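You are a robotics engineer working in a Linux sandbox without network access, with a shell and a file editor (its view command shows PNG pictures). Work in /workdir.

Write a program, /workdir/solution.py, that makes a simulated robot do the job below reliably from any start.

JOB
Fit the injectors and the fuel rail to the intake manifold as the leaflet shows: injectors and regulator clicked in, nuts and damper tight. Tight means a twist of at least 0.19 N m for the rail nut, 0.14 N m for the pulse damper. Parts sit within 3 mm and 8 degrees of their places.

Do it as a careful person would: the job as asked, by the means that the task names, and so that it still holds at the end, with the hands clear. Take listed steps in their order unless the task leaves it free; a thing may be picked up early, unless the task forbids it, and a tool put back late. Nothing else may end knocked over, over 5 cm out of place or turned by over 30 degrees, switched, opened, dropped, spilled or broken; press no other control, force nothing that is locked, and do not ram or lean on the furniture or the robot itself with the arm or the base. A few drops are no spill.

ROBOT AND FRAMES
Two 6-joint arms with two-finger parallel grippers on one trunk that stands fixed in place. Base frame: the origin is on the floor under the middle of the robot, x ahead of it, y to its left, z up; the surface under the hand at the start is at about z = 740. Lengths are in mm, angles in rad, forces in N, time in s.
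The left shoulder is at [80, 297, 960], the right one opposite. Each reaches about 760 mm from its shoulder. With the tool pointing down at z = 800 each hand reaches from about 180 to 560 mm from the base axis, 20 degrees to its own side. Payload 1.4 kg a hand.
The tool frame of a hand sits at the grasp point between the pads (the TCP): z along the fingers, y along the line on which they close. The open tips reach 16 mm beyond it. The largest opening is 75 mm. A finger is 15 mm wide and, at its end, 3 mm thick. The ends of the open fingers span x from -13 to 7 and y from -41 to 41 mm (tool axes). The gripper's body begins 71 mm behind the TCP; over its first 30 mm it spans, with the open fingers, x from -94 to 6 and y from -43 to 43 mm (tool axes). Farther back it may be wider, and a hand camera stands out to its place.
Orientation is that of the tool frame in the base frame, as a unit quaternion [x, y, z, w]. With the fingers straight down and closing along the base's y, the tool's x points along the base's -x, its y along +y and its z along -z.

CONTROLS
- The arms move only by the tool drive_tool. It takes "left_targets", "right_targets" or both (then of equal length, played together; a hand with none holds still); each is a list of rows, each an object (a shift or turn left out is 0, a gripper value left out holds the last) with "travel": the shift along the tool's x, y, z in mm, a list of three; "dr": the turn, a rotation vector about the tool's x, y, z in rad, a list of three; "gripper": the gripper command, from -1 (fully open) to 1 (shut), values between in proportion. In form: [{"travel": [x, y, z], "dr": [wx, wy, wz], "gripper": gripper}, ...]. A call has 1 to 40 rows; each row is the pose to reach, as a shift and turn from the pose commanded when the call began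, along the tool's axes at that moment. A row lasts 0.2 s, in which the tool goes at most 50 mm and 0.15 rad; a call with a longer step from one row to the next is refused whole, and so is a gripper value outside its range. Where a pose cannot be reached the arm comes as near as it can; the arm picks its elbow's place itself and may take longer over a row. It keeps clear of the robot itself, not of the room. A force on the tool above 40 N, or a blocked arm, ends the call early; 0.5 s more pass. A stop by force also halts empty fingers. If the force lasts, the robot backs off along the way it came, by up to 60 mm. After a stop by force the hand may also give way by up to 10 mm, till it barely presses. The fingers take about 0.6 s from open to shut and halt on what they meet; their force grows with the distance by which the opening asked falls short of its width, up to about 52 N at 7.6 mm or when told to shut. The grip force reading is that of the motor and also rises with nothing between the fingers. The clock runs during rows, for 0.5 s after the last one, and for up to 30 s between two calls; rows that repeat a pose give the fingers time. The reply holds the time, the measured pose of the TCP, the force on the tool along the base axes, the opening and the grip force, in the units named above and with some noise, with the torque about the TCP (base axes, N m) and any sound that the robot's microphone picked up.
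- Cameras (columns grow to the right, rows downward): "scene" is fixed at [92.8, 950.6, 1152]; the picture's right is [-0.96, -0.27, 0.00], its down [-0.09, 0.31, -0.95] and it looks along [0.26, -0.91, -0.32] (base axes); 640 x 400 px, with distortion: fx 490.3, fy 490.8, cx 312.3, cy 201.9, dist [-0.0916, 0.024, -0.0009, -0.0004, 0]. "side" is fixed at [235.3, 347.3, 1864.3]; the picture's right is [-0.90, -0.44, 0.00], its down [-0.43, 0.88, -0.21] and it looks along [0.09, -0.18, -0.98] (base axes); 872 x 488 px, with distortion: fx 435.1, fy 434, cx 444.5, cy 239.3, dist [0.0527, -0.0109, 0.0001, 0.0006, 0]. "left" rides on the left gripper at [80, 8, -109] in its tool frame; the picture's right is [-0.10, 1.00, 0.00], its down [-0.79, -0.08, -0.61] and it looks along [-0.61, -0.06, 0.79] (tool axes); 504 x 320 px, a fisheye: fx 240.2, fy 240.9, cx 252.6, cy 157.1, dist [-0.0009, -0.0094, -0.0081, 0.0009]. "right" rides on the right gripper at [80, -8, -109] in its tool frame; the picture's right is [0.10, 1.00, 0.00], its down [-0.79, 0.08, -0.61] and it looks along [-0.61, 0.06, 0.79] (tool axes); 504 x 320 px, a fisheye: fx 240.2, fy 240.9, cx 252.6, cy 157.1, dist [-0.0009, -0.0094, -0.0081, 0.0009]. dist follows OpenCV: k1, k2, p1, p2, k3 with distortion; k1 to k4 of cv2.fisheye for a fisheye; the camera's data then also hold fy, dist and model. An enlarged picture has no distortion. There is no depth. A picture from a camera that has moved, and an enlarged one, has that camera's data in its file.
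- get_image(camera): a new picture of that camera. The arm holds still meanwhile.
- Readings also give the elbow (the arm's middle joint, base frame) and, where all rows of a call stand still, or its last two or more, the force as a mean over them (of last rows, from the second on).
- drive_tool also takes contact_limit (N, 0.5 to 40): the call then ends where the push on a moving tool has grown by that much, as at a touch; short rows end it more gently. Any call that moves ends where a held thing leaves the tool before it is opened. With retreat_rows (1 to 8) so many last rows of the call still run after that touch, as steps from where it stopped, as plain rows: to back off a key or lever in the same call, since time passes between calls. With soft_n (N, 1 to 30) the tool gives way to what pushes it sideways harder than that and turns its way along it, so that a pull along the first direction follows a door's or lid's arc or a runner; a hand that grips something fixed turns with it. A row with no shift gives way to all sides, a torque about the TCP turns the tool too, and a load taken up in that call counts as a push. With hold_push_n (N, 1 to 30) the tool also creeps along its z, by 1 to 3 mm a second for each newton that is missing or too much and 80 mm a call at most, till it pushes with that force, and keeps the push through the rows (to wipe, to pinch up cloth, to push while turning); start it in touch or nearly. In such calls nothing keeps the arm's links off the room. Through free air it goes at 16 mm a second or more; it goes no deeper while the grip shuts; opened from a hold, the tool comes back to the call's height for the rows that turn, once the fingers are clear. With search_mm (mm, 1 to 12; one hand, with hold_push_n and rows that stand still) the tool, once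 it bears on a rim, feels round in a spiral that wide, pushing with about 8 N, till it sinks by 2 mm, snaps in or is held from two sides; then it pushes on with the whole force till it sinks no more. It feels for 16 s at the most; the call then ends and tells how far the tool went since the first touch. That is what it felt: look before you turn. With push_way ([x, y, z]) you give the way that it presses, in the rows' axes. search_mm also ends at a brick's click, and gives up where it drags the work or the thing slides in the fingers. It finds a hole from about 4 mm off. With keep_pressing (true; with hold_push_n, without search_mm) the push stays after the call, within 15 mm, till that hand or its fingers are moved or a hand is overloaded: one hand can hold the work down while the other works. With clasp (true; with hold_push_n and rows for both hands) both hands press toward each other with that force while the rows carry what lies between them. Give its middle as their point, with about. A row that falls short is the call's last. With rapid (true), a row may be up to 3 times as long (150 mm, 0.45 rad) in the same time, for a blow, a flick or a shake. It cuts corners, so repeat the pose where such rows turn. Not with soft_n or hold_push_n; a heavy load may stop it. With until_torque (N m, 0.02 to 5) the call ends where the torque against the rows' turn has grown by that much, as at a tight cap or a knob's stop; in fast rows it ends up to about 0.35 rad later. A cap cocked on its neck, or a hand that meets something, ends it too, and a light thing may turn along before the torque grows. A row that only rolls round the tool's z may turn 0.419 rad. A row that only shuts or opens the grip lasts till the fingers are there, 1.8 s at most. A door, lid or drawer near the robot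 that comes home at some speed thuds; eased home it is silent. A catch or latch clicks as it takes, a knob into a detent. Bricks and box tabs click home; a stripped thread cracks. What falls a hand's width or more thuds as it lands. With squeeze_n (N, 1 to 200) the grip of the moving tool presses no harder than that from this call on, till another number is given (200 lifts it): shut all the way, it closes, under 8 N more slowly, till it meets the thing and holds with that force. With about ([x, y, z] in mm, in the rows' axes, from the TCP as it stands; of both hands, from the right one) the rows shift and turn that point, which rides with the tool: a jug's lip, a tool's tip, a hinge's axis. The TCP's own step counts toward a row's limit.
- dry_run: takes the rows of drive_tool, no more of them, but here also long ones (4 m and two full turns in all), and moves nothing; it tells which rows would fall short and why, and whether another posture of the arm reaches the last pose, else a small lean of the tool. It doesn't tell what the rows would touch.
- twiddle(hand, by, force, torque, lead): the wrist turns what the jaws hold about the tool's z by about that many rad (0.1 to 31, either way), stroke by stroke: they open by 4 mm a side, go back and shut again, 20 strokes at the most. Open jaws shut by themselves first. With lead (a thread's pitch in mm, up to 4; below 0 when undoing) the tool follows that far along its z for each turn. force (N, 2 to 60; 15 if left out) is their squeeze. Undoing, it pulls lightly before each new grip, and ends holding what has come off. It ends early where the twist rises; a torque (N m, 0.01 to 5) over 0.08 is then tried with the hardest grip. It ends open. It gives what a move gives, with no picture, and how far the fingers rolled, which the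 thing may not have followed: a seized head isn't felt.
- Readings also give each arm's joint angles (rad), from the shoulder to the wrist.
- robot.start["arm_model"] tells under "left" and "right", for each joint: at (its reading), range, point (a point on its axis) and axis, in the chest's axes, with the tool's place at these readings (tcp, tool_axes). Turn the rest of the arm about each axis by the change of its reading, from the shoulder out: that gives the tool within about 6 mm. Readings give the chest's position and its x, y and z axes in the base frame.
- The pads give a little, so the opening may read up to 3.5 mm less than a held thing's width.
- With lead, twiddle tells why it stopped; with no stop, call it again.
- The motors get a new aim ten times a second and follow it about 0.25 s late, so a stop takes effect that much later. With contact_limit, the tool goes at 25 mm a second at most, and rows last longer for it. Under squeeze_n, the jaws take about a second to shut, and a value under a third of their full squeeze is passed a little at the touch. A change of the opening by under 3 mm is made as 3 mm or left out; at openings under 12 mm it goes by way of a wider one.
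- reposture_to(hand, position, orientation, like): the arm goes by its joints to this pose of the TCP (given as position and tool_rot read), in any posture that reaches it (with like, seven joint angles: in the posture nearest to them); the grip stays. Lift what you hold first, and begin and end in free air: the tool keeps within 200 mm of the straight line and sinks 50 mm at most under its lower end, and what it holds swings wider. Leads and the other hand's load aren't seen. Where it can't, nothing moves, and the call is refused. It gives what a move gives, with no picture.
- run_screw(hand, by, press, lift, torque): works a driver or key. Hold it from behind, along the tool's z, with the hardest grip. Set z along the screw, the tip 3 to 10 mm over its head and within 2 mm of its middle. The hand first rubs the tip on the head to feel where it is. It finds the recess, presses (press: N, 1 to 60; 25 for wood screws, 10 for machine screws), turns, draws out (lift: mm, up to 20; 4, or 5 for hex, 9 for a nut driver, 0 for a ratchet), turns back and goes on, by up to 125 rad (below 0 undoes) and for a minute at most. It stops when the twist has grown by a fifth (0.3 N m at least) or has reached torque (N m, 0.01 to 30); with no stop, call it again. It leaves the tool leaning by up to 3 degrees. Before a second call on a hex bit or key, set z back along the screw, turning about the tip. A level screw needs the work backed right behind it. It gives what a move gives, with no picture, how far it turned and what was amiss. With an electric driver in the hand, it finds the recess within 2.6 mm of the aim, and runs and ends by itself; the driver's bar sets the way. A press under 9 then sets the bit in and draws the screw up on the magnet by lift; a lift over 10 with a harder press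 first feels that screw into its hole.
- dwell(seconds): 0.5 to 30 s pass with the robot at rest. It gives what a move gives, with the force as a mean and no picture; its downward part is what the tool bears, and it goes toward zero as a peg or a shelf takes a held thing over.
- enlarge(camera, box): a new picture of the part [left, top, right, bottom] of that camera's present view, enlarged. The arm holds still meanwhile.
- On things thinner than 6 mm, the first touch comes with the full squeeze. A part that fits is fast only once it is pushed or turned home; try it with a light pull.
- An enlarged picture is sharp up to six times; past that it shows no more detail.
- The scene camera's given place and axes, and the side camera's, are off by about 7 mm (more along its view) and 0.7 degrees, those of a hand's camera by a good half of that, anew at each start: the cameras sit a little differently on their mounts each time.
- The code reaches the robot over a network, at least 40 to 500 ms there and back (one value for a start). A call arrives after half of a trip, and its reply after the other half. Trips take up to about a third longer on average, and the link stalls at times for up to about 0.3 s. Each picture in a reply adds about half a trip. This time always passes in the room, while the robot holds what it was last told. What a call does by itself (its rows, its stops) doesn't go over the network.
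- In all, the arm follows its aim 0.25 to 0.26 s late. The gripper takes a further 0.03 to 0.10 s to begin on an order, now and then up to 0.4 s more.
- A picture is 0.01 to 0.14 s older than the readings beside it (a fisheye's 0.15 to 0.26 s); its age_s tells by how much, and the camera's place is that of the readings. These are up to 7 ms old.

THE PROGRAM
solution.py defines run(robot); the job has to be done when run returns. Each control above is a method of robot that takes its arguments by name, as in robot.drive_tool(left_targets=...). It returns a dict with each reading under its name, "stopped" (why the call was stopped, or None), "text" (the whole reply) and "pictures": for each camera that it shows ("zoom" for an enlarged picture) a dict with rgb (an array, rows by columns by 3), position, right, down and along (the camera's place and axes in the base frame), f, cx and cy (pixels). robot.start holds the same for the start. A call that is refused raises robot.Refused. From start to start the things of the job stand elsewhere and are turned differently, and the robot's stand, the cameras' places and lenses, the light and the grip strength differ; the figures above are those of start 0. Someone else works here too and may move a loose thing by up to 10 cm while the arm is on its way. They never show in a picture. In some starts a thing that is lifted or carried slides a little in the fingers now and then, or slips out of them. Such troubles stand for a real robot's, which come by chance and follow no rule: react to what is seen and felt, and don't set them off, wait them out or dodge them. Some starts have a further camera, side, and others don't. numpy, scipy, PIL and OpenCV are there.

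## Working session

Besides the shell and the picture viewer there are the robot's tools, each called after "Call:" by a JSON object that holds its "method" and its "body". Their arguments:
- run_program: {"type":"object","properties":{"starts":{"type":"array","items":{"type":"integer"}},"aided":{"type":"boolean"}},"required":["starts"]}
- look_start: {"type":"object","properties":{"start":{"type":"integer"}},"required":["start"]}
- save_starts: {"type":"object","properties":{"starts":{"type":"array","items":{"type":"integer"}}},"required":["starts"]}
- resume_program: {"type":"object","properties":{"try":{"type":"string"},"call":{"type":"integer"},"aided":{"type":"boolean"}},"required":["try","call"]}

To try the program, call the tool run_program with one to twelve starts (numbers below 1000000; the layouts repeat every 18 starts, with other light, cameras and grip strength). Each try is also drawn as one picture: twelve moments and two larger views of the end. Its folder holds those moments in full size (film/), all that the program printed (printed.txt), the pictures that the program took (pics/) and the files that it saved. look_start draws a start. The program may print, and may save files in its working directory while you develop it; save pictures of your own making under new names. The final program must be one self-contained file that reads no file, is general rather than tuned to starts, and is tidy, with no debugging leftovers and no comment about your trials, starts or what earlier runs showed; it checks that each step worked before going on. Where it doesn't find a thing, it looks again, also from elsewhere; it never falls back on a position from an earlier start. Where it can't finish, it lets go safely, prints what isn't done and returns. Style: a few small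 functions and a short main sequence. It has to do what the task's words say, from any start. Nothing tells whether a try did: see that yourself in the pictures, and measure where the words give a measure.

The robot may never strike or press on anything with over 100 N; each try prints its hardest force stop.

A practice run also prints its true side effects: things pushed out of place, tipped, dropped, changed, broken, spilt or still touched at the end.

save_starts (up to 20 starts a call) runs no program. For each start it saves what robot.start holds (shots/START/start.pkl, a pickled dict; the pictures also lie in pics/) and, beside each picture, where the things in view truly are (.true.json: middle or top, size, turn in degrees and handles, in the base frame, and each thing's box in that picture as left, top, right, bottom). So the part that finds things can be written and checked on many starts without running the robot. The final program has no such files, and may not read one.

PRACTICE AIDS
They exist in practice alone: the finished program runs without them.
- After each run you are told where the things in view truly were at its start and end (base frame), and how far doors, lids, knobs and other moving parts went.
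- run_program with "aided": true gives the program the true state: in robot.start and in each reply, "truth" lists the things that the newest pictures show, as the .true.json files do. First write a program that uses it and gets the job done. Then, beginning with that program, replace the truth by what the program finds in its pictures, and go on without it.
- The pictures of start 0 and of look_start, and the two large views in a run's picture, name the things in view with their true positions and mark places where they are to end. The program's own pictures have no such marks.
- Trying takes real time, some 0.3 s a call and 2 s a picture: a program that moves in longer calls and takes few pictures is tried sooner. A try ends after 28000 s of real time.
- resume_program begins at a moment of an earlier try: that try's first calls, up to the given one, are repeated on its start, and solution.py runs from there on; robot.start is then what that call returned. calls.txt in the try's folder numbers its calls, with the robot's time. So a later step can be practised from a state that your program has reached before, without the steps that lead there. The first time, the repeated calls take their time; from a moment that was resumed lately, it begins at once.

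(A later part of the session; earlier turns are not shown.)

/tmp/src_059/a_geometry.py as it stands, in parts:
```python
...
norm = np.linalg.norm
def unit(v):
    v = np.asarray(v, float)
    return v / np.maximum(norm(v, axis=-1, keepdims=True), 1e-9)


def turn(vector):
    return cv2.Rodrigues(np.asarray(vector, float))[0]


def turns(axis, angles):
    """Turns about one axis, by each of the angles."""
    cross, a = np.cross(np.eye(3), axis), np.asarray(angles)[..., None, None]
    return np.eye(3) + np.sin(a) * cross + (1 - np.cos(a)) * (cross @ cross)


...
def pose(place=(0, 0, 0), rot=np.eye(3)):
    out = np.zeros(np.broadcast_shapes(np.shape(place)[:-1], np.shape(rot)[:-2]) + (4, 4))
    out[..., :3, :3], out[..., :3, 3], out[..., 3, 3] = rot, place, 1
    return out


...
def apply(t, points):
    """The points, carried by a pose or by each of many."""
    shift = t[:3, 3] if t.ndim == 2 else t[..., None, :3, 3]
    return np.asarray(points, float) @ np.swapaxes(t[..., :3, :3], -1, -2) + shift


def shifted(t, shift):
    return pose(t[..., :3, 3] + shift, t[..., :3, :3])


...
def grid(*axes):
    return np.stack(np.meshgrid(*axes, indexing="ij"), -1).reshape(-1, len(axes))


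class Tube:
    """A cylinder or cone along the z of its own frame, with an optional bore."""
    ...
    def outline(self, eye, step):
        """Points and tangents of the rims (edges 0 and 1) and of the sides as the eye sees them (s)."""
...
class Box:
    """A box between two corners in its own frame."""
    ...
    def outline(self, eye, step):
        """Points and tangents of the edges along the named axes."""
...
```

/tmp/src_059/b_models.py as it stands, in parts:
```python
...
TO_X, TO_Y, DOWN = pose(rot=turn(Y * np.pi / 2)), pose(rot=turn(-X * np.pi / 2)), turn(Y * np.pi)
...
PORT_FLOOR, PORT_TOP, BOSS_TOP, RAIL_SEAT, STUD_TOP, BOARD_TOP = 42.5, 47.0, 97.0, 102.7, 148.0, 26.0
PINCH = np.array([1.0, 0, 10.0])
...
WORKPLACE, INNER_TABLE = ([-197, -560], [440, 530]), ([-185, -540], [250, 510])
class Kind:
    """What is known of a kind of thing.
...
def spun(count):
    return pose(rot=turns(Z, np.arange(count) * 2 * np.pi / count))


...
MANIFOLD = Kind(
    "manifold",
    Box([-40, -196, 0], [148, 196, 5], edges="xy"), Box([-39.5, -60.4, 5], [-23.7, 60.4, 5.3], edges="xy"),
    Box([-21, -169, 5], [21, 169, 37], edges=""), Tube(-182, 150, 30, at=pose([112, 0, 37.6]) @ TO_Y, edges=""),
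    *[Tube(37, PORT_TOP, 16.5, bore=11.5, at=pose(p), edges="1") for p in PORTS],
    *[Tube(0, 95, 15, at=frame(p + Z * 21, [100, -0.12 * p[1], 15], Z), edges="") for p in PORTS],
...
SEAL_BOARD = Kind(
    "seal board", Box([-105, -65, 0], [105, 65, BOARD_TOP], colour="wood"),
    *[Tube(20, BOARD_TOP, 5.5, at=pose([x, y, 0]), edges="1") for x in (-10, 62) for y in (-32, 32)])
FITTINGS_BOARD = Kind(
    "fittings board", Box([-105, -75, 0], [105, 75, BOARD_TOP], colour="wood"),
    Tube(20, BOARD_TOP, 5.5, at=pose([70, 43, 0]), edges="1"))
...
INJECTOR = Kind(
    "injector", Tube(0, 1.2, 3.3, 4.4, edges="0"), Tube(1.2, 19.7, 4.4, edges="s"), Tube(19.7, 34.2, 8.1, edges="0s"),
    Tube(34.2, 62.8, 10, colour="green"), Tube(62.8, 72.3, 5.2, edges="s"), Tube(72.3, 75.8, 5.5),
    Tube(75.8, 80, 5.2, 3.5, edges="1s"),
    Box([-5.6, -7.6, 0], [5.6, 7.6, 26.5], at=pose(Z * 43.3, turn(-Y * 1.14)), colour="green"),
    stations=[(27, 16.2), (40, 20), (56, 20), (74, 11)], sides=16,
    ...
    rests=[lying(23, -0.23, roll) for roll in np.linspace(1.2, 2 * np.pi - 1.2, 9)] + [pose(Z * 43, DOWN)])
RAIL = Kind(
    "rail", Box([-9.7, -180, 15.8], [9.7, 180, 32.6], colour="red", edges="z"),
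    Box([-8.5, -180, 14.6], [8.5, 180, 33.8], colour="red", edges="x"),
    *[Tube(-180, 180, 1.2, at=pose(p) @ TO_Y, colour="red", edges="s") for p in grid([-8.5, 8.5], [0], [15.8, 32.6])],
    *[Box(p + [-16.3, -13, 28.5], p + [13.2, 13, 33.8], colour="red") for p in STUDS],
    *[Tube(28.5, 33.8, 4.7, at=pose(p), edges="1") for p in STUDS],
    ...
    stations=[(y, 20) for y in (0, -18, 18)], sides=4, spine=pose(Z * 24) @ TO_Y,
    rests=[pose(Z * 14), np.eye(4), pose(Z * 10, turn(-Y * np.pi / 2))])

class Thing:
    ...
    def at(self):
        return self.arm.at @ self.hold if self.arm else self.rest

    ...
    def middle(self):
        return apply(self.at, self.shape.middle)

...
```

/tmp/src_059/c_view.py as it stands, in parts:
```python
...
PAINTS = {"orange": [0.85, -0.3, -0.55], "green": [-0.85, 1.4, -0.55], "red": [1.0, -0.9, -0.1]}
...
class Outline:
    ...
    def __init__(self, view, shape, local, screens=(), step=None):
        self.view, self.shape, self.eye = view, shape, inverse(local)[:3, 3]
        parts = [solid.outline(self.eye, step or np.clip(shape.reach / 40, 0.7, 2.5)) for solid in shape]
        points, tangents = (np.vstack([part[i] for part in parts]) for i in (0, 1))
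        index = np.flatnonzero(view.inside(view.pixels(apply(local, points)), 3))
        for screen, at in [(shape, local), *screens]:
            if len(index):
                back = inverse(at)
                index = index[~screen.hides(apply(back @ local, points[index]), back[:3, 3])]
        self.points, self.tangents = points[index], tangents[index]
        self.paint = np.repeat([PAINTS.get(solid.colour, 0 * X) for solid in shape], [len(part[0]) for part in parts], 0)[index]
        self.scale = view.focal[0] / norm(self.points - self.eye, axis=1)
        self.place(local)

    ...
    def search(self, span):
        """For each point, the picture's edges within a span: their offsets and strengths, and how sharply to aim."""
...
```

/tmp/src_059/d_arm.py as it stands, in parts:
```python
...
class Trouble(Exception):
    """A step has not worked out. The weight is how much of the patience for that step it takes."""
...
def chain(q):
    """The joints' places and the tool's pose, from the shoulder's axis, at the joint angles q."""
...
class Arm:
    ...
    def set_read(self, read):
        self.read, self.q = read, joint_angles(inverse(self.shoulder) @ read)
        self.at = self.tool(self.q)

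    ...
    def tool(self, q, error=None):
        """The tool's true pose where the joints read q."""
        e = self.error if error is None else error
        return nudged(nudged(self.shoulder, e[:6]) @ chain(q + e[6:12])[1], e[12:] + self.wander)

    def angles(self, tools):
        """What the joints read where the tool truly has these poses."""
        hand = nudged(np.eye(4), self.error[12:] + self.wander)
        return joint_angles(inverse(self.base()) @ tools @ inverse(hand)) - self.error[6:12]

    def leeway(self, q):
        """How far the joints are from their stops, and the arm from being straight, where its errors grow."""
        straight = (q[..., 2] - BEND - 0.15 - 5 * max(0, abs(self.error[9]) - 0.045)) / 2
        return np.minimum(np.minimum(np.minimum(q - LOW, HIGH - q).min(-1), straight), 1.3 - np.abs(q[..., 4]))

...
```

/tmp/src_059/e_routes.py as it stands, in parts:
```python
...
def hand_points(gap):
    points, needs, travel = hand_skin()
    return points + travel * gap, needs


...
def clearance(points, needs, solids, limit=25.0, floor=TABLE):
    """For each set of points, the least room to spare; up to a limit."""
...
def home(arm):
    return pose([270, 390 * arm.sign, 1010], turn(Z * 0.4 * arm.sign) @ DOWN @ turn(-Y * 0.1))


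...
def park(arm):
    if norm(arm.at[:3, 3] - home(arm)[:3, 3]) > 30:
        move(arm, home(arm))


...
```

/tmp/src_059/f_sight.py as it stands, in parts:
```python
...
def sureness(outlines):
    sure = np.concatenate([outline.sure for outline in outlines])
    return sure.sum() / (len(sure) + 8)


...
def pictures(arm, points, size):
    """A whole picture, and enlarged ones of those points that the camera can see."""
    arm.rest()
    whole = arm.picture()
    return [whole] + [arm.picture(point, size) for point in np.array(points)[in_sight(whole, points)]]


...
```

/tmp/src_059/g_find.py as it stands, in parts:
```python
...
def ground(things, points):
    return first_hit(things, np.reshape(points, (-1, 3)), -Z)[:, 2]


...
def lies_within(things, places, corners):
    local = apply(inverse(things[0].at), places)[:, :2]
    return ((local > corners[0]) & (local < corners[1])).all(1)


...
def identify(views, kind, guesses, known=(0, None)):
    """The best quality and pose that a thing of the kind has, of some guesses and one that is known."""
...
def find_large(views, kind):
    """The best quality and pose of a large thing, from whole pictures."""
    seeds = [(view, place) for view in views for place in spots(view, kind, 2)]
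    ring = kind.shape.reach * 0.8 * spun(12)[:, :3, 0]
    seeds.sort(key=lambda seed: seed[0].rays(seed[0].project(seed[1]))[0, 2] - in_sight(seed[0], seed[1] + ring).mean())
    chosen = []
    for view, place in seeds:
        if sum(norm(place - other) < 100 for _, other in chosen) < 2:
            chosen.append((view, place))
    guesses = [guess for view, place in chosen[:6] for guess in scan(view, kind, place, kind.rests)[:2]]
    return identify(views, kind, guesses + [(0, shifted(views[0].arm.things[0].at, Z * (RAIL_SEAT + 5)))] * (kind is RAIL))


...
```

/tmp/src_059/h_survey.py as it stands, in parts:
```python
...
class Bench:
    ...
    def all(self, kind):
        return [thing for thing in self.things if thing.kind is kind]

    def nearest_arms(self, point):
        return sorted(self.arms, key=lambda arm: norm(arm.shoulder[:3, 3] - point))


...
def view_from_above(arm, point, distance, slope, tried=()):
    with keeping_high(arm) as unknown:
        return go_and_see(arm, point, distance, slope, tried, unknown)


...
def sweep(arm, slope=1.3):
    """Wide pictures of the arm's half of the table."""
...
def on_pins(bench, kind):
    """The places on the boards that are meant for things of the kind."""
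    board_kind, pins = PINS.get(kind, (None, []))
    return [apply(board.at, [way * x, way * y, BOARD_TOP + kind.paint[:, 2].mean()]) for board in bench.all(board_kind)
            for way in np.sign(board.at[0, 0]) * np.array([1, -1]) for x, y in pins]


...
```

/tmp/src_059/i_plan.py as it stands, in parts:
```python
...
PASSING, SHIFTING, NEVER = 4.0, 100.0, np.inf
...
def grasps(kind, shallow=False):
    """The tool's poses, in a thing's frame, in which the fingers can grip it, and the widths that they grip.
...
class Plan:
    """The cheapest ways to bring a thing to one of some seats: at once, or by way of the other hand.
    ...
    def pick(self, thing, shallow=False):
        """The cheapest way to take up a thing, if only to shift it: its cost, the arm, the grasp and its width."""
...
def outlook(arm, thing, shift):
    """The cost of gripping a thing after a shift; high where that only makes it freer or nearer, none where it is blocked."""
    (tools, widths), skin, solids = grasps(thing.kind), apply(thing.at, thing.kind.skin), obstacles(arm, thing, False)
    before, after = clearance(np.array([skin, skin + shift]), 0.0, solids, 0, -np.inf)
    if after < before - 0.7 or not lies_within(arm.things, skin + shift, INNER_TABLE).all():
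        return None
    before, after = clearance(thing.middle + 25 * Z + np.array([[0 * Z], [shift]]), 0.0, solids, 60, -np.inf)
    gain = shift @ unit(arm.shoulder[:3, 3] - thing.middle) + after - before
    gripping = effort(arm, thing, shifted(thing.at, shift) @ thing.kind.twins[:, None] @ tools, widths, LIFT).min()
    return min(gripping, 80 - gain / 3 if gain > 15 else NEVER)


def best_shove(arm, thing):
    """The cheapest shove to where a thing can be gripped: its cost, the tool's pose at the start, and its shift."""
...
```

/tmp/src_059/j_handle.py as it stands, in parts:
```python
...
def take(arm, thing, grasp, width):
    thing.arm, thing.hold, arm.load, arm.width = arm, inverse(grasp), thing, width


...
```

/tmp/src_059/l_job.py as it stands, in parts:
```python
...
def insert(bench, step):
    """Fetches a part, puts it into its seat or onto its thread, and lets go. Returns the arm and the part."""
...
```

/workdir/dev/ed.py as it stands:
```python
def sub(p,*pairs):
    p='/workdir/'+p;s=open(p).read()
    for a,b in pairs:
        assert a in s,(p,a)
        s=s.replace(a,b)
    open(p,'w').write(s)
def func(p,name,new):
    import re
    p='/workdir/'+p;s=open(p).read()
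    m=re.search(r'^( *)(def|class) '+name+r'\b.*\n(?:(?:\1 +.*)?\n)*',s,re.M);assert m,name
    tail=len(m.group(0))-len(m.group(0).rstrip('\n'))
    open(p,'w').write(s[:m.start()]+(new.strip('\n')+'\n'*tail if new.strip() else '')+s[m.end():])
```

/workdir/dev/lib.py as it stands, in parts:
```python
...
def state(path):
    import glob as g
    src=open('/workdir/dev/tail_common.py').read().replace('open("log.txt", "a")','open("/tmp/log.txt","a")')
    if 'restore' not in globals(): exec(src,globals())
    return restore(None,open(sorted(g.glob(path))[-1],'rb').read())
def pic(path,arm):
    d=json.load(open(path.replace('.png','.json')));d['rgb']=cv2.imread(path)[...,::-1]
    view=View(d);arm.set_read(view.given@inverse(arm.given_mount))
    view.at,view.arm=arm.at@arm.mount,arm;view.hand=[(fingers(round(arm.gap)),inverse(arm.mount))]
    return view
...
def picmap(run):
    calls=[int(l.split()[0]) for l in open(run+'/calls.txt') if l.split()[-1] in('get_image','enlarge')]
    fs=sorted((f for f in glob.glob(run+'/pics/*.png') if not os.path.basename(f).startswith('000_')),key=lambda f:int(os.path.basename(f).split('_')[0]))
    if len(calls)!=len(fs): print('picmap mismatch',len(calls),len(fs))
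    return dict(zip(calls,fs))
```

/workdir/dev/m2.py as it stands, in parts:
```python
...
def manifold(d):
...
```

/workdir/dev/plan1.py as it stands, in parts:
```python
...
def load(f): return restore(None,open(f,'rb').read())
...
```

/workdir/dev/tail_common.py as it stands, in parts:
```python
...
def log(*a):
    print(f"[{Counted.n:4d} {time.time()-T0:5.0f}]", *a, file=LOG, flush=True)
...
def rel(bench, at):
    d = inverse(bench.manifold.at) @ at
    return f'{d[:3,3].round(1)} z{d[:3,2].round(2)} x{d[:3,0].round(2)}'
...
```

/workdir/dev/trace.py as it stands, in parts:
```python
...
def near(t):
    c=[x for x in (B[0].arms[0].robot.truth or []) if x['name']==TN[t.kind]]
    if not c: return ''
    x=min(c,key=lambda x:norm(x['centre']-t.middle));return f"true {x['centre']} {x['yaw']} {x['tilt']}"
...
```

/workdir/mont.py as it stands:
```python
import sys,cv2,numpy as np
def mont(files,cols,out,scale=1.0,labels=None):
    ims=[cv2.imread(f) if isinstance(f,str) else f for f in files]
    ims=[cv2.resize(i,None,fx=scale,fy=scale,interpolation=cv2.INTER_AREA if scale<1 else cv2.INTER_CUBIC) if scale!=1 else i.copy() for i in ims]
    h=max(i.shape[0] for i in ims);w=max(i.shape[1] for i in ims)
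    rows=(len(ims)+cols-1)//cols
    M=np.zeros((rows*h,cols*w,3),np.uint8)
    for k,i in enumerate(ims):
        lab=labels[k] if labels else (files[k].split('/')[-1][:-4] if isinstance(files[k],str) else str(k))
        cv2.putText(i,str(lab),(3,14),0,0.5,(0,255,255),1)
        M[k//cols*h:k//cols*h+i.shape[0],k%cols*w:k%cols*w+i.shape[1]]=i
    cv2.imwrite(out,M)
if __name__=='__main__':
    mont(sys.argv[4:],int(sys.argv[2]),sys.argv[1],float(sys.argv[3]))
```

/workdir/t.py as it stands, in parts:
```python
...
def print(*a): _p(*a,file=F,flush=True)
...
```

```bash
cd /workdir && cat dev/ed.py && python3 - <<'E'
import sys;sys.path.insert(0,'dev')
from ed import *
sub('src/b_models.py',
('''RAIL = Kind(
    "rail", Box([-9.7, -180, 15.8], [9.7, 180, 32.6], colour="red", edges="z"),
    Box([-8.5, -180, 14.6], [8.5, 180, 33.8], colour="red", edges="x"),
    *[Tube(-180, 180, 1.2, at=pose(p) @ TO_Y, colour="red", edges="s") for p in grid([-8.5, 8.5], [0], [15.8, 32.6])],
''','''# The rail's square bar looks the same after any of eight turns, so only its other parts tell how the rail lies.
BAR = [Tube(-180, 180, 1.2, at=pose(p) @ TO_Y, colour="red", edges="s") for p in grid([-8.5, 8.5], [0], [15.8, 32.6])]
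BAR_TURNS = [pose(Z * 24.2, roll) @ end @ pose(-Z * 24.2) for roll in turns(Y, np.arange(4) * np.pi / 2) for end in spun(2)]
RAIL = Kind(
    "rail", Box([-9.7, -180, 15.8], [9.7, 180, 32.6], colour="red", edges="z"),
    Box([-8.5, -180, 14.6], [8.5, 180, 33.8], colour="red", edges="x"), *BAR,
'''),
('''    rests=[pose(Z * 14), np.eye(4), pose(Z * 10, turn(-Y * np.pi / 2))])''',
'''    rests=[pose(Z * z, turn(Y * roll)) for z, roll in ((14, 0), (0, 0), (10, -1.57), (7, 0.77), (45.5, 2.78))])'''))
sub('src/c_view.py',
('''        self.paint = np.repeat([PAINTS.get(solid.colour, 0 * X) for solid in shape], [len(part[0]) for part in parts], 0)[index]
''','''        owners = np.repeat(range(len(shape)), [len(part[0]) for part in parts])[index]
        self.paint = np.array([PAINTS.get(solid.colour, 0 * X) for solid in shape])[owners]
        self.telling = np.array([solid not in BAR for solid in shape])[owners]
'''))
sub('src/f_sight.py',('np.concatenate([outline.sure for outline in outlines])','np.concatenate([outline.sure[outline.telling] for outline in outlines])'))
sub('src/g_find.py',
('''    return identify(views, kind, guesses + [(0, shifted(views[0].arm.things[0].at, Z * (RAIL_SEAT + 5)))] * (kind is RAIL))
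''','''    if kind is not RAIL:
        return identify(views, kind, guesses)
    best = identify(views, kind, guesses + [(0, shifted(views[0].arm.things[0].at, Z * (RAIL_SEAT + 5)))])
    for _ in range(2 if best[0] else 0):
        best = identify(views, kind, [(0, best[1] @ other_way) for other_way in BAR_TURNS], best)
    return best
'''))
E
cat > /tmp/a.py <<'E'
exec(open('dev/lib.py').read())
import time
for rest in RAIL.rests: print(apply(rest,RAIL.skin)[:,2].min().round(1),end=' ')
print()
for r in sorted(glob.glob('runs/060_*'))+sorted(glob.glob('runs/05[0-8]_*')):
    if not glob.glob(r+'/st/*survey*') or not os.path.exists(r+'/calls.txt'): continue
    L=open(r+'/log.txt').read()
    import re as R
    mm=R.search(r'\[ *(\d+) +\d+\] large rail (.*)',L)
    if not mm: continue
    n=int(mm.group(1));m=picmap(r);b=state(f'{r}/st/*survey*');old=b.all(RAIL)
    for t in list(b.things):
        if t.kind not in(MANIFOLD,SEAL_BOARD,FITTINGS_BOARD): b.things.remove(t)
    for a in b.arms: a.gap=75;a.wander*=0
    vs=[pic(f,b.arms['right' in f]) for c,f in m.items() if c<=n and 'zoom' not in f]
    for a in b.arms: a.set_read(a.shoulder@chain(a.angles(home(a)))[1])
    t0=time.time();q,at=find_large(vs,RAIL);print(r,f'{q:.2f} {time.time()-t0:.0f}s',rel(b,at),'| was',mm.group(2))
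E
OMP_NUM_THREADS=1 timeout 550 python3 /tmp/a.py
```

```text
def sub(p,*pairs):
    p='/workdir/'+p;s=open(p).read()
    for a,b in pairs:
        assert a in s,(p,a)
        s=s.replace(a,b)
    open(p,'w').write(s)
def func(p,name,new):
    import re
    p='/workdir/'+p;s=open(p).read()
    m=re.search(r'^( *)(def|class) '+name+r'\b.*\n(?:(?:\1 +.*)?\n)*',s,re.M);assert m,name
    tail=len(m.group(0))-len(m.group(0).rstrip('\n'))
    open(p,'w').write(s[:m.start()]+(new.strip('\n')+'\n'*tail if new.strip() else '')+s[m.end():])
14.0 -0.0 0.3 0.2 -0.1 
runs/060_start74 0.70 9s [-141.    31.1   10.8] z[-0.02  0.    1.  ] x[ 0.99 -0.1   0.02] | was 0.69 [-141.1   31.1   11.1] z[-0.02  0.    1.  ] x[ 0.99 -0.1   0.02]
runs/060_start76 0.74 10s [-108.9   18.2   12.7] z[-0.01  0.01  1.  ] x[ 1.   -0.04  0.02] | was 0.75 [-108.4   18.1   13.7] z[-0.01  0.01  1.  ] x[ 1.   -0.04  0.01]
runs/060_start79 0.73 10s [-101.8   29.1   13.3] z[-0. -0.  1.] x[ 0.99 -0.15  0.  ] | was 0.71 [-101.8   28.4   12.9] z[-0.  0.  1.] x[ 0.99 -0.15  0.  ]
runs/060_start81 0.73 9s [-104.4   38.8   -1.2] z[-0.02  0.    1.  ] x[-0.99  0.15 -0.02] | was 0.75 [-103.9   38.8   -0.4] z[-0.02  0.01  1.  ] x[-0.99  0.15 -0.02]
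runs/060_start82 0.75 9s [-103.    -2.6   12.9] z[-0.03 -0.01  1.  ] x[0.99 0.11 0.03] | was 0.73 [-102.9   -2.5   12.7] z[-0.03 -0.01  1.  ] x[0.99 0.12 0.03]
runs/060_start83 0.71 8s [-126.6  -35.8   11.3] z[0.01 0.   1.  ] x[ 0.99  0.16 -0.01] | was 0.72 [-126.6  -35.9   11.4] z[0.01 0.   1.  ] x[ 0.99  0.16 -0.01]
runs/060_start85 0.74 9s [-152.7  -20.4   12.4] z[ 0.01 -0.    1.  ] x[ 0.99 -0.1  -0.01] | was 0.70 [-153.5  -20.8   12.6] z[0.01 0.   1.  ] x[ 0.99 -0.1  -0.01]
runs/060_start86 0.75 9s [-102.6   -9.7   14.3] z[-0.01 -0.    1.  ] x[0.99 0.14 0.01] | was 0.71 [-101.7  -11.    13.1] z[-0.01 -0.    1.  ] x[0.99 0.13 0.01]
```

```bash
cd /workdir && python3 - <<'E'
import sys;sys.path.insert(0,'dev')
from ed import *
func('src/h_survey.py','look_for','''
def look_for(bench, kind, near=None):
    """Looks for missing things of a kind: round a place, then all over the table, each time from other sides."""
    tried, views = [], []
    for slope in (1.3, 1.0, 0.8) if near is not None else ():
        place = np.r_[near[:2], ground(bench.things, near) + 12]
        for arm in bench.nearest_arms(near):
            park(arm.other)
            if view_from_above(arm, place, 300, slope, tried):
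                views = pictures(arm, [place], 300) + (views if kind is RAIL else [])
                hints = [] if tried or near[2] > place[2] + 20 else [place]
                if (tried or kind is not RAIL) and search(bench, kind, views, hints):
                    return
                tried.append(views[0].at[:3, 3])
                break
    for slope, arm in itertools.product((1.0, 1.45, 0.7), bench.arms):
        park(arm.other)
        if search(bench, kind, sweep(arm, slope), on_pins(bench, kind)):
            return
    bench.lost.clear()
    raise Trouble(f"no further {kind.name} is to be found", 3)
''')
E
grep -E "SURVEY|TROUBLE|FITTED|LOOK_FOR|PUT_AWAY|SET_DOWN|PRESS_FLAT|SHOVE|!!|GAVE|LEFT|grip |inspect inj" runs/060_start74/log.txt | cut -c1-170 | head -70; python3 - <<'E'
import json,glob
for k in range(18):
    T={}
    for f in glob.glob(f'/workdir/shots/{k}/pics/*.true.json'):
        d=json.load(open(f))
        for t in (d if isinstance(d,list) else d.get('things',[])):
            if t['name'] in('fuel injector','pressure regulator'): T[tuple(t.get('centre') or t.get('middle'))]=t
    import math
    print(k,[(t['name'][0],[round(x) for x in c],round(min(math.dist(c[:2],(60,s*300)) for s in(1,-1)))) for c,t in T.items() if min(math.dist(c[:2],(60,s*300)) for s in(1,-1))>560])
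E
```

```text
[ 113   231] inspect injector [526. 232. 751.] 0.57 [ -8.1 173.8  23.9] z[-0.97  0.03 -0.22] x[ 0.11 -0.78 -0.62]
[ 120   245] inspect injector [796. 444. 751.] 0.57 [256.4 419.9  13. ] z[-0.93 -0.38  0.  ] x[-0.38  0.92  0.1 ]
[ 126   254] inspect injector [679. 475. 751.] 0.58 [ 48.5 434.1  11.1] z[ 0.97 -0.25 -0.01] x[-0.25 -0.97  0.06]
[ 132   266] inspect injector [427. 423. 751.] 0.63 [-154.   415.4    9.8] z[-0.14 -0.99  0.01] x[-0.99  0.14  0.1 ]
[ 132   266] SURVEY {} [580.13  52.25 740.  ] cpu 68s mem 353M
[ 132   269] grip left seal h13 t0.60 [-62.6 252.4  27.1] z[0.01 0.   1.  ] x[-1.    0.04  0.01]
[ 210   331] FITTED seal 327s cpu 74s mem 353M
[ 211   334] grip left seal h13 t0.60 [-87.  347.8  28. ] z[ 0. -0.  1.] x[-0.99  0.12  0.  ]
[ 282   400] FITTED seal 416s cpu 80s mem 353M
[ 283   402] grip left seal h13 t0.60 [-86.6 284.5  27. ] z[ 0. -0.  1.] x[-1.    0.08  0.  ]
[ 346   483] PRESS_FLAT left
[ 368   505] FITTED seal 536s cpu 86s mem 353M
[ 370   507] grip left seal h13 t0.75 [-62.9 315.7  27. ] z[ 0. -0.  1.] x[-1. -0.  0.]
[ 428   569] FITTED seal 619s cpu 91s mem 353M
[ 429   580] grip left injector h74 t1.50 [-154.   415.4    9.8] z[-0.14 -0.99  0.01] x[-0.99  0.14  0.1 ]
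[ 447   590] TROUBLE the injector cannot be brought to its place as it lies  <fetch <take_easiest <fetch <insert <fit_part <fit_next <persist
[ 451   594] PUT_AWAY left
[ 457   602] LOOK_FOR injector [422.78 469.88 750.62]
[ 467   614] inspect injector [423. 470. 752.] 0.56 [-123.9  443.4    9.2] z[-0.86 -0.5   0.01] x[-0.5   0.86  0.07]
[ 467   617] grip left injector h74 t1.50 [-123.9  443.4    9.6] z[-0.86 -0.5   0.01] x[-0.5   0.86  0.07]
[ 482   627] TROUBLE the injector cannot be brought to its place as it lies  <fetch <take_easiest <fetch <insert <fit_part <fit_next <persist
[ 486   630] PUT_AWAY left
[ 492   639] LOOK_FOR injector [421.5  464.88 750.42]
[ 504   652] inspect injector [421. 465. 752.] 0.57 [-116.4  420.1    9.4] z[-1.   -0.01  0.01] x[-0.01  1.    0.07]
[ 509   663] inspect injector [415. 465. 751.] 0.55 [-116.4  420.     9.6] z[-1.   -0.01  0.  ] x[-0.01  1.    0.08]
[ 514   678] inspect injector [420. 461. 780.] 0.56 [-115.9  419.9    9.9] z[-1.   -0.01 -0.  ] x[-0.01  1.    0.06]
[ 526   697] inspect injector [416. 465. 751.] 0.55 [-116.3  420.3    9. ] z[-1.   -0.02  0.01] x[-0.01  1.    0.06]
[ 527   699] inspect injector [445. 451. 780.] 0.20 [-187.3  455.3    2.3] z[ 0.61 -0.79  0.03] x[0.79 0.61 0.02]
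[ 538   709] inspect injector [417. 465. 751.] 0.57 [-116.2  419.3    9.4] z[-1.   -0.01  0.  ] x[-0.01  1.    0.06]
[ 539   711] inspect injector [384. 437. 780.] 0.06 [-244.4  361.6   16.7] z[ 0.58  0.78 -0.23] x[ 0.75 -0.62 -0.23]
[ 543   716] inspect injector [398. 246. 780.] 0.07 [-206.3  127.5   14.3] z[-0.   1.   0.1] x[-1.   -0.   -0.02]
[ 565   733] inspect injector [416. 464. 751.] 0.58 [-116.4  420.3    8.8] z[-1.   -0.02  0.01] x[-0.02  1.    0.06]
[ 570   739] inspect injector [399. 451. 780.] 0.57 [-116.1  419.8   10. ] z[-1.   -0.01 -0.  ] x[-0.01  1.    0.07]
[ 573   742] inspect injector [521. 282. 780.] 0.13 [-107.9  241.6    5.1] z[0.99 0.1  0.12] x[ 0.11 -0.99 -0.1 ]
[ 576   745] inspect injector [479. 272. 780.] 0.09 [-29.7 244.9  18.5] z[-0.97 -0.05 -0.25] x[-0.01  0.99 -0.14]
[ 600   769] inspect injector [409. 446. 751.] 0.57 [-116.1  419.4    9.1] z[-1.   -0.01  0.  ] x[-0.01  1.    0.07]
[ 604   773] inspect injector [775. 408. 751.] 0.12 [152.7 365.7  11.7] z[ 0.96  0.27 -0.09] x[-0.28  0.84 -0.47]
[ 626   791] inspect injector [413. 462. 751.] 0.57 [-116.1  419.6    9. ] z[-1.   -0.02  0.01] x[-0.02  1.    0.06]
[ 631   797] inspect injector [410. 453. 780.] 0.58 [-115.9  419.2    9.6] z[-1.   -0.01 -0.  ] x[-0.01  1.    0.07]
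[ 634   800] inspect injector [479. 269. 780.] 0.04 [-138.3  238.9   16.8] z[ 0.38 -0.91 -0.13] x[-0.92 -0.37 -0.09]
[ 654   815] inspect injector [631. 380. 778.] 0.04 [118.1 308.8  31.1] z[-0.94  0.33  0.06] x[-0.33 -0.94 -0.12]
[ 676   835] inspect injector [415. 464. 751.] 0.57 [-116.2  419.8    9.2] z[-1.   -0.02  0.01] x[-0.02  1.    0.06]
[ 677   837] inspect injector [380. 430. 780.] 0.06 [-256.4  370.9    6.6] z[0.81 0.58 0.04] x[-0.58  0.81  0.06]
[ 681   841] inspect injector [417. 274. 780.] 0.03 [-152.9  154.6   10.1] z[ 0.18  0.98 -0.06] x[-0.98  0.17 -0.13]
[ 684   844] inspect injector [520. 282. 780.] 0.14 [-11.1 246.   10. ] z[-1.    0.01  0.01] x[-0.01 -0.99 -0.1 ]
[ 687   847] inspect injector [479. 272. 780.] 0.08 [-38.3 238.2  -0.7] z[-0.98  0.11  0.19] x[ 0.09  0.99 -0.13]
[ 706   862] inspect injector [ 405. -228.  780.] 0.05 [-152.9 -244.2   15.2] z[-0.88 -0.45  0.12] x[ 0.47 -0.87  0.15]
[ 706   862] TROUBLE no further injector is to be found  <look_for <fit_next <persist
[ 711   866] grip left injector h27 t2.40 [ 48.5 434.1  11.1] z[ 0.97 -0.25 -0.01] x[-0.25 -0.97  0.06]
[ 727   875] TROUBLE the injector is not in the grip  <grip <pick_up <take_easiest <fetch <take_easiest <fetch <insert <fit_part <fit_next <persist
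[ 732   878] LOOK_FOR injector [669.42 484.28 747.95]
[ 742   888] inspect injector [669. 484. 752.] 0.57 [ 50.2 423.    8.5] z[ 0.93 -0.36 -0.  ] x[-0.36 -0.93  0.06]
[ 749   896] inspect injector [441. 322. 780.] 0.05 [-113.6  232.3    5.1] z[-0.13  0.99  0.03] x[-0.98 -0.13 -0.14]
[ 752   899] inspect injector [607. 511. 780.] 0.01 [ -2.7 432.   12.3] z[ 0.98  0.17 -0.09] x[-0.18  0.98 -0.08]
[ 778   925] inspect injector [417. 463. 751.] 0.58 [-116.1  420.1    9. ] z[-1.   -0.02  0.01] x[-0.02  1.    0.06]
[ 778   928] grip left injector h74 t1.50 [-116.1  420.1    9.7] z[-1.   -0.02  0.01] x[-0.02  1.    0.06]
[ 792   940] TROUBLE the injector cannot be brought to its place as it lies  <fetch <take_easiest <fetch <insert <fit_part <fit_next <persist
[ 796   944] PUT_AWAY left
[ 802   954] LOOK_FOR injector [428.44 333.62 749.03]
[ 812   965] inspect injector [428. 334. 752.] 0.63 [-135.   319.5    7.6] z[-0.5  -0.87  0.01] x[-0.86  0.5   0.1 ]
[ 812   969] grip left injector h74 t1.50 [-135.   319.5    9.9] z[-0.5  -0.87  0.01] x[-0.86  0.5   0.1 ]
[ 826   979] TROUBLE the injector cannot be brought to its place as it lies  <fetch <take_easiest <fetch <insert <fit_part <fit_next <persist
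[ 830   982] PUT_AWAY left
[ 836   991] LOOK_FOR injector [423.42 474.59 749.59]
[ 848  1001] inspect injector [423. 475. 752.] 0.60 [-183.5  455.3    8.3] z[ 0.5  -0.87  0.01] x[-0.87 -0.49  0.06]
[ 848  1005] grip left injector h74 t1.50 [-183.5  455.3    9.5] z[ 0.5  -0.87  0.01] x[-0.87 -0.49  0.06]
[ 866  1016] TROUBLE the injector cannot be brought to its place as it lies  <fetch <take_easiest <fetch <insert <fit_part <fit_next <persist
[ 870  1019] PUT_AWAY left
[ 876  1027] LOOK_FOR injector [413.23 470.38 747.91]
[ 888  1038] inspect injector [413. 470. 752.] 0.58 [-180.3  381.5    9.1] z[ 0.5   0.87 -0.  ] x[ 0.87 -0.5   0.03]
0 []
1 [('f', [647, 308, 749], 587), ('f', [648, 103, 753], 620), ('f', [619, 198, 749], 568)]
2 [('f', [666, 481, 749], 632), ('f', [802, 445, 749], 756)]
3 []
4 []
5 []
6 []
7 [('f', [644, 369, 749], 588), ('f', [636, 483, 749], 604), ('f', [675, 302, 749], 615)]
8 [('f', [693, 268, 749], 634), ('f', [686, 112, 749], 654)]
9 [('p', [639, -349, 758], 581)]
10 [('f', [698, 321, 749], 638), ('f', [710, 118, 749], 675), ('p', [692, -214, 758], 638)]
11 [('f', [659, 480, 749], 625), ('p', [642, -197, 758], 591)]
12 []
13 [('f', [725, 234, 749], 668), ('f', [642, 163, 751], 598)]
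14 [('f', [633, 204, 753], 581), ('p', [625, -219, 763], 571)]
15 []
16 [('f', [697, 215, 750], 643), ('f', [664, 382, 749], 610), ('f', [648, 471, 749], 612)]
17 []
```

```bash
cd /workdir && cat > /tmp/a.py <<'E'
exec(open('dev/lib.py').read())
b=state('runs/060_start74/st/0428_seal.pkl');arm=b.arms[0]
print(b.manifold.at, arm.error)
hard=max(b.all(INJECTOR),key=lambda t:t.middle[0]);print(hard.at,apply(hard.at,Z*74))
for sh in (False,True):
    tools,widths=grasps(INJECTOR,sh);T=hard.at@tools;q=arm.angles(T);lw=arm.leeway(q)
    err=norm(np.array([arm.tool(x)[:3,3] for x in q])-T[:,:3,3],axis=1)
    ok=(T[:,2,2]<-.3)
    room=np.full(len(T),-99.);room[ok]=clearance(apply(T[ok],hand_points(22)[0]),hand_points(22)[1],[])
    idx=[i for i in np.argsort(err-lw*10) if room[i]>-3][:8]
    for i in idx: print(sh,'err',err[i].round(1),'lw',lw[i].round(2),'room',room[i].round(1),'h',apply(tools[i],PINCH).round(1),'pitch',np.arcsin(-T[i,2,2]).round(2),q[i])
E
OMP_NUM_THREADS=1 python3 /tmp/a.py; ls runs/060_start74/ov | grep -E "^01(1[89]|20)"
```

```text
[[  1.     0.     0.   580.13]
 [  0.     1.     0.    52.25]
 [  0.     0.     1.   740.  ]
 [  0.     0.     0.     1.  ]] [-1.98  1.76  4.8   0.   -0.    0.    0.    0.01  0.01 -0.04  0.01  0.04 -1.03 -0.51  0.35  0.01  0.    0.  ]
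[[ -0.38  -0.04  -0.93 836.48]
 [  0.92   0.09  -0.38 472.15]
 [  0.1   -0.99   0.   753.04]
 [  0.     0.     0.     1.  ]] [768.02 444.06 753.18]
False err 32.7 lw -0.66 room -0.9 h [ 0.  0. 74.] pitch 0.81 [0.31 1.62 0.23 0.78 0.59 2.72]
False err 49.8 lw -0.08 room -0.6 h [ 0.  0. 74.] pitch 0.65 [ 0.33  1.61  0.23  0.52  0.46 -0.55]
False err 43.6 lw -0.78 room 2.5 h [ 0.  0. 74.] pitch 1.11 [0.23 1.57 0.23 0.93 0.2  2.84]
False err 60.2 lw -0.08 room 2.9 h [ 0.  0. 74.] pitch 0.85 [ 0.24  1.55  0.23  0.68  0.12 -0.34]
False err 60.6 lw -0.84 room 4.7 h [ 0.  0. 74.] pitch 1.19 [ 0.14  1.55  0.23  1.03 -0.19  2.9 ]
False err 76.7 lw -0.08 room 5.2 h [ 0.  0. 74.] pitch 0.9 [ 0.14  1.54  0.23  0.76 -0.25 -0.18]
False err 83.6 lw -0.88 room 0.5 h [ 0.  0. 74.] pitch 0.96 [ 0.05  1.58  0.23  1.1  -0.57  2.94]
False err 97.0 lw -0.08 room 0.9 h [ 0.  0. 74.] pitch 0.76 [ 0.05  1.57  0.23  0.78 -0.61 -0.02]
True err 0.0 lw -0.78 room -1.5 h [ 1.2 -4.4 74. ] pitch 0.89 [ 0.17  1.5   0.52  0.44 -0.01  2.83]
True err 0.0 lw -0.84 room 1.4 h [ 0.6 -4.5 74. ] pitch 0.9 [ 0.15  1.58  0.36  0.56 -0.13  2.9 ]
True err 3.9 lw -0.9 room -0.2 h [-0.  -4.5 74. ] pitch 0.9 [ 0.12  1.64  0.23  0.64 -0.24  2.95]
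True err 6.6 lw -0.63 room 0.5 h [ 2.6 -3.4 74. ] pitch 0.83 [0.27 1.64 0.23 0.65 0.4  2.69]
True err 10.1 lw -0.69 room 4.5 h [ 2.1 -3.7 74. ] pitch 0.91 [0.24 1.62 0.23 0.7  0.28 2.75]
True err 18.8 lw -0.08 room -1.0 h [ 3.7 -2.8 74. ] pitch 0.49 [ 0.35  1.68  0.23  0.26  0.47 -0.72]
True err 20.0 lw -0.08 room 1.9 h [ 3.3 -3.3 74. ] pitch 0.56 [ 0.32  1.64  0.23  0.34  0.38 -0.62]
True err 14.2 lw -0.74 room 6.1 h [ 1.6 -3.9 74. ] pitch 0.98 [0.22 1.6  0.23 0.75 0.15 2.8 ]
0120_insp_injector_0.57.jpg
```

```bash
cd /workdir && cat > /tmp/a.py <<'E'
exec(open('dev/lib.py').read())
import time
for f in ('runs/060_start74/st/0428_seal.pkl',):
  b=state(f);arm=b.arms[0]
  for t in b.all(INJECTOR): print(t.middle)
  hard=max(b.all(INJECTOR),key=lambda t:t.middle[0]);easy=[t for t in b.all(INJECTOR) if t is not hard]
  out=unit((hard.middle-arm.shoulder[:3,3])*[1,1,0])
  for lean,d in ((0,0),(.3,25),(.5,25),(.5,40),(.7,40)):
    t0=time.time()
    seats=pose(hard.middle+d*out+30*Z,turn(np.cross(out,Z)*lean))@spun(8)
    plan=Plan(b,easy[0],seats,20);print(lean,d,seats[0,:3,2],[plan.finish[a].min() for a in b.arms],[plan.value[a].min() for a in b.arms])
    if plan.finish[arm].min()==NEVER: continue
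    for t in easy:
        c,a,g,w=plan.pick(t);print('   pick',c,a and a.side,a and (apply(g,PINCH).round(),np.arccos(-g[2,2]).round(2)))
    i=plan.finish[arm].argmin();g=plan.tools[i];print('  grasp',apply(g,PINCH).round(),np.arccos(-g[2,2]).round(2),'n ok',(plan.finish[arm]<NEVER).sum())
    take(arm,easy[0],g,plan.widths[i]);arm.gap=plan.widths[i]
    c,tool,sh=best_shove(arm,hard);print('  shove',c,sh,tool is not None and ((tool@easy[0].hold)[:3,2:].T,arm.leeway(arm.angles(tool))),time.time()-t0)
    arm.load=easy[0].arm=None
E
OMP_NUM_THREADS=1 python3 /tmp/a.py
```

```text
[532.13 233.75 760.01]
[802.57 449.41 752.28]
[669.46 484.46 750.35]
[428.67 426.9  749.33]
0 0 [0. 0. 1.] [np.float64(inf), np.float64(inf)] [np.float64(inf), np.float64(inf)]
0.3 25 [-0.29 -0.06  0.96] [np.float64(inf), np.float64(inf)] [np.float64(inf), np.float64(inf)]
0.5 25 [-0.47 -0.09  0.88] [np.float64(23.51642930327096), np.float64(inf)] [np.float64(23.51642930327096), np.float64(28.198794638263482)]
   pick 37.73046377600576 left (array([ 0.,  0., 74.]), np.float64(1.2))
   pick 37.67935983240608 left (array([ 0.,  0., 27.]), np.float64(2.4))
   pick 34.35752798075745 left (array([ 0.,  0., 74.]), np.float64(1.5))
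  grasp [ 0.  0. 74.] 0.9 n ok 16
  shove inf None False 9.674607038497925
0.5 40 [-0.47 -0.09  0.88] [np.float64(26.672003421759698), np.float64(inf)] [np.float64(26.672003421759698), np.float64(31.34077079849483)]
   pick 40.960919880906545 left (array([ 0.,  0., 74.]), np.float64(1.2))
   pick 40.30828535629153 left (array([ 0.,  0., 27.]), np.float64(2.4))
   pick 37.39491378540681 left (array([ 0.,  0., 74.]), np.float64(1.5))
  grasp [ 0.  0. 74.] 0.9 n ok 8
  shove inf None False 9.19610047340393
0.7 40 [-0.63 -0.13  0.76] [np.float64(24.021331313950313), np.float64(inf)] [np.float64(24.021331313950313), np.float64(28.702349820187813)]
   pick 38.25483054227671 left (array([ 0.,  0., 74.]), np.float64(1.2))
   pick 37.59176881698702 left (array([ 0.,  0., 27.]), np.float64(2.4))
   pick 34.75908166443246 left (array([ 0.,  0., 74.]), np.float64(1.5))
  grasp [ 0.  0. 74.] 0.6 n ok 8
  shove inf None False 10.744705200195312
```

```bash
cd /workdir && python3 - <<'E'
import sys;sys.path.insert(0,'dev')
from ed import *
sub('src/i_plan.py',('lies_within(arm.things, skin + shift, INNER_TABLE)','lies_within(arm.things, skin + shift - 12 * X, WORKPLACE)'))
E
OMP_NUM_THREADS=1 python3 /tmp/a.py
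```

```text
[532.13 233.75 760.01]
[802.57 449.41 752.28]
[669.46 484.46 750.35]
[428.67 426.9  749.33]
0 0 [0. 0. 1.] [np.float64(inf), np.float64(inf)] [np.float64(inf), np.float64(inf)]
0.3 25 [-0.29 -0.06  0.96] [np.float64(inf), np.float64(inf)] [np.float64(inf), np.float64(inf)]
0.5 25 [-0.47 -0.09  0.88] [np.float64(23.51642930327096), np.float64(inf)] [np.float64(23.51642930327096), np.float64(28.198794638263482)]
   pick 37.73046377600576 left (array([ 0.,  0., 74.]), np.float64(1.2))
   pick 37.67935983240608 left (array([ 0.,  0., 27.]), np.float64(2.4))
   pick 34.35752798075745 left (array([ 0.,  0., 74.]), np.float64(1.5))
  grasp [ 0.  0. 74.] 0.9 n ok 16
  shove 16.069346809627135 [-120.    0.    0.] (array([[ -0.7 ,  -0.52,   0.49],
       [848.16, 449.41, 754.84]]), np.float64(0.14636971573579494)) 16.810346603393555
0.5 40 [-0.47 -0.09  0.88] [np.float64(26.672003421759698), np.float64(inf)] [np.float64(26.672003421759698), np.float64(31.34077079849483)]
   pick 40.960919880906545 left (array([ 0.,  0., 74.]), np.float64(1.2))
   pick 40.30828535629153 left (array([ 0.,  0., 27.]), np.float64(2.4))
   pick 37.39491378540681 left (array([ 0.,  0., 74.]), np.float64(1.5))
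  grasp [ 0.  0. 74.] 0.9 n ok 8
  shove 16.19864309010473 [-120.    0.    0.] (array([[ -0.7 ,  -0.52,   0.49],
       [848.16, 449.41, 754.84]]), np.float64(0.14636971573579494)) 16.51007318496704
0.7 40 [-0.63 -0.13  0.76] [np.float64(24.021331313950313), np.float64(inf)] [np.float64(24.021331313950313), np.float64(28.702349820187813)]
   pick 38.25483054227671 left (array([ 0.,  0., 74.]), np.float64(1.2))
   pick 37.59176881698702 left (array([ 0.,  0., 27.]), np.float64(2.4))
   pick 34.75908166443246 left (array([ 0.,  0., 74.]), np.float64(1.5))
  grasp [ 0.  0. 74.] 0.6 n ok 8
  shove 15.150277738415914 [-120.    0.    0.] (array([[ -0.73,  -0.35,   0.58],
       [848.16, 449.41, 754.84]]), np.float64(0.17643183349992503)) 20.30205273628235
```

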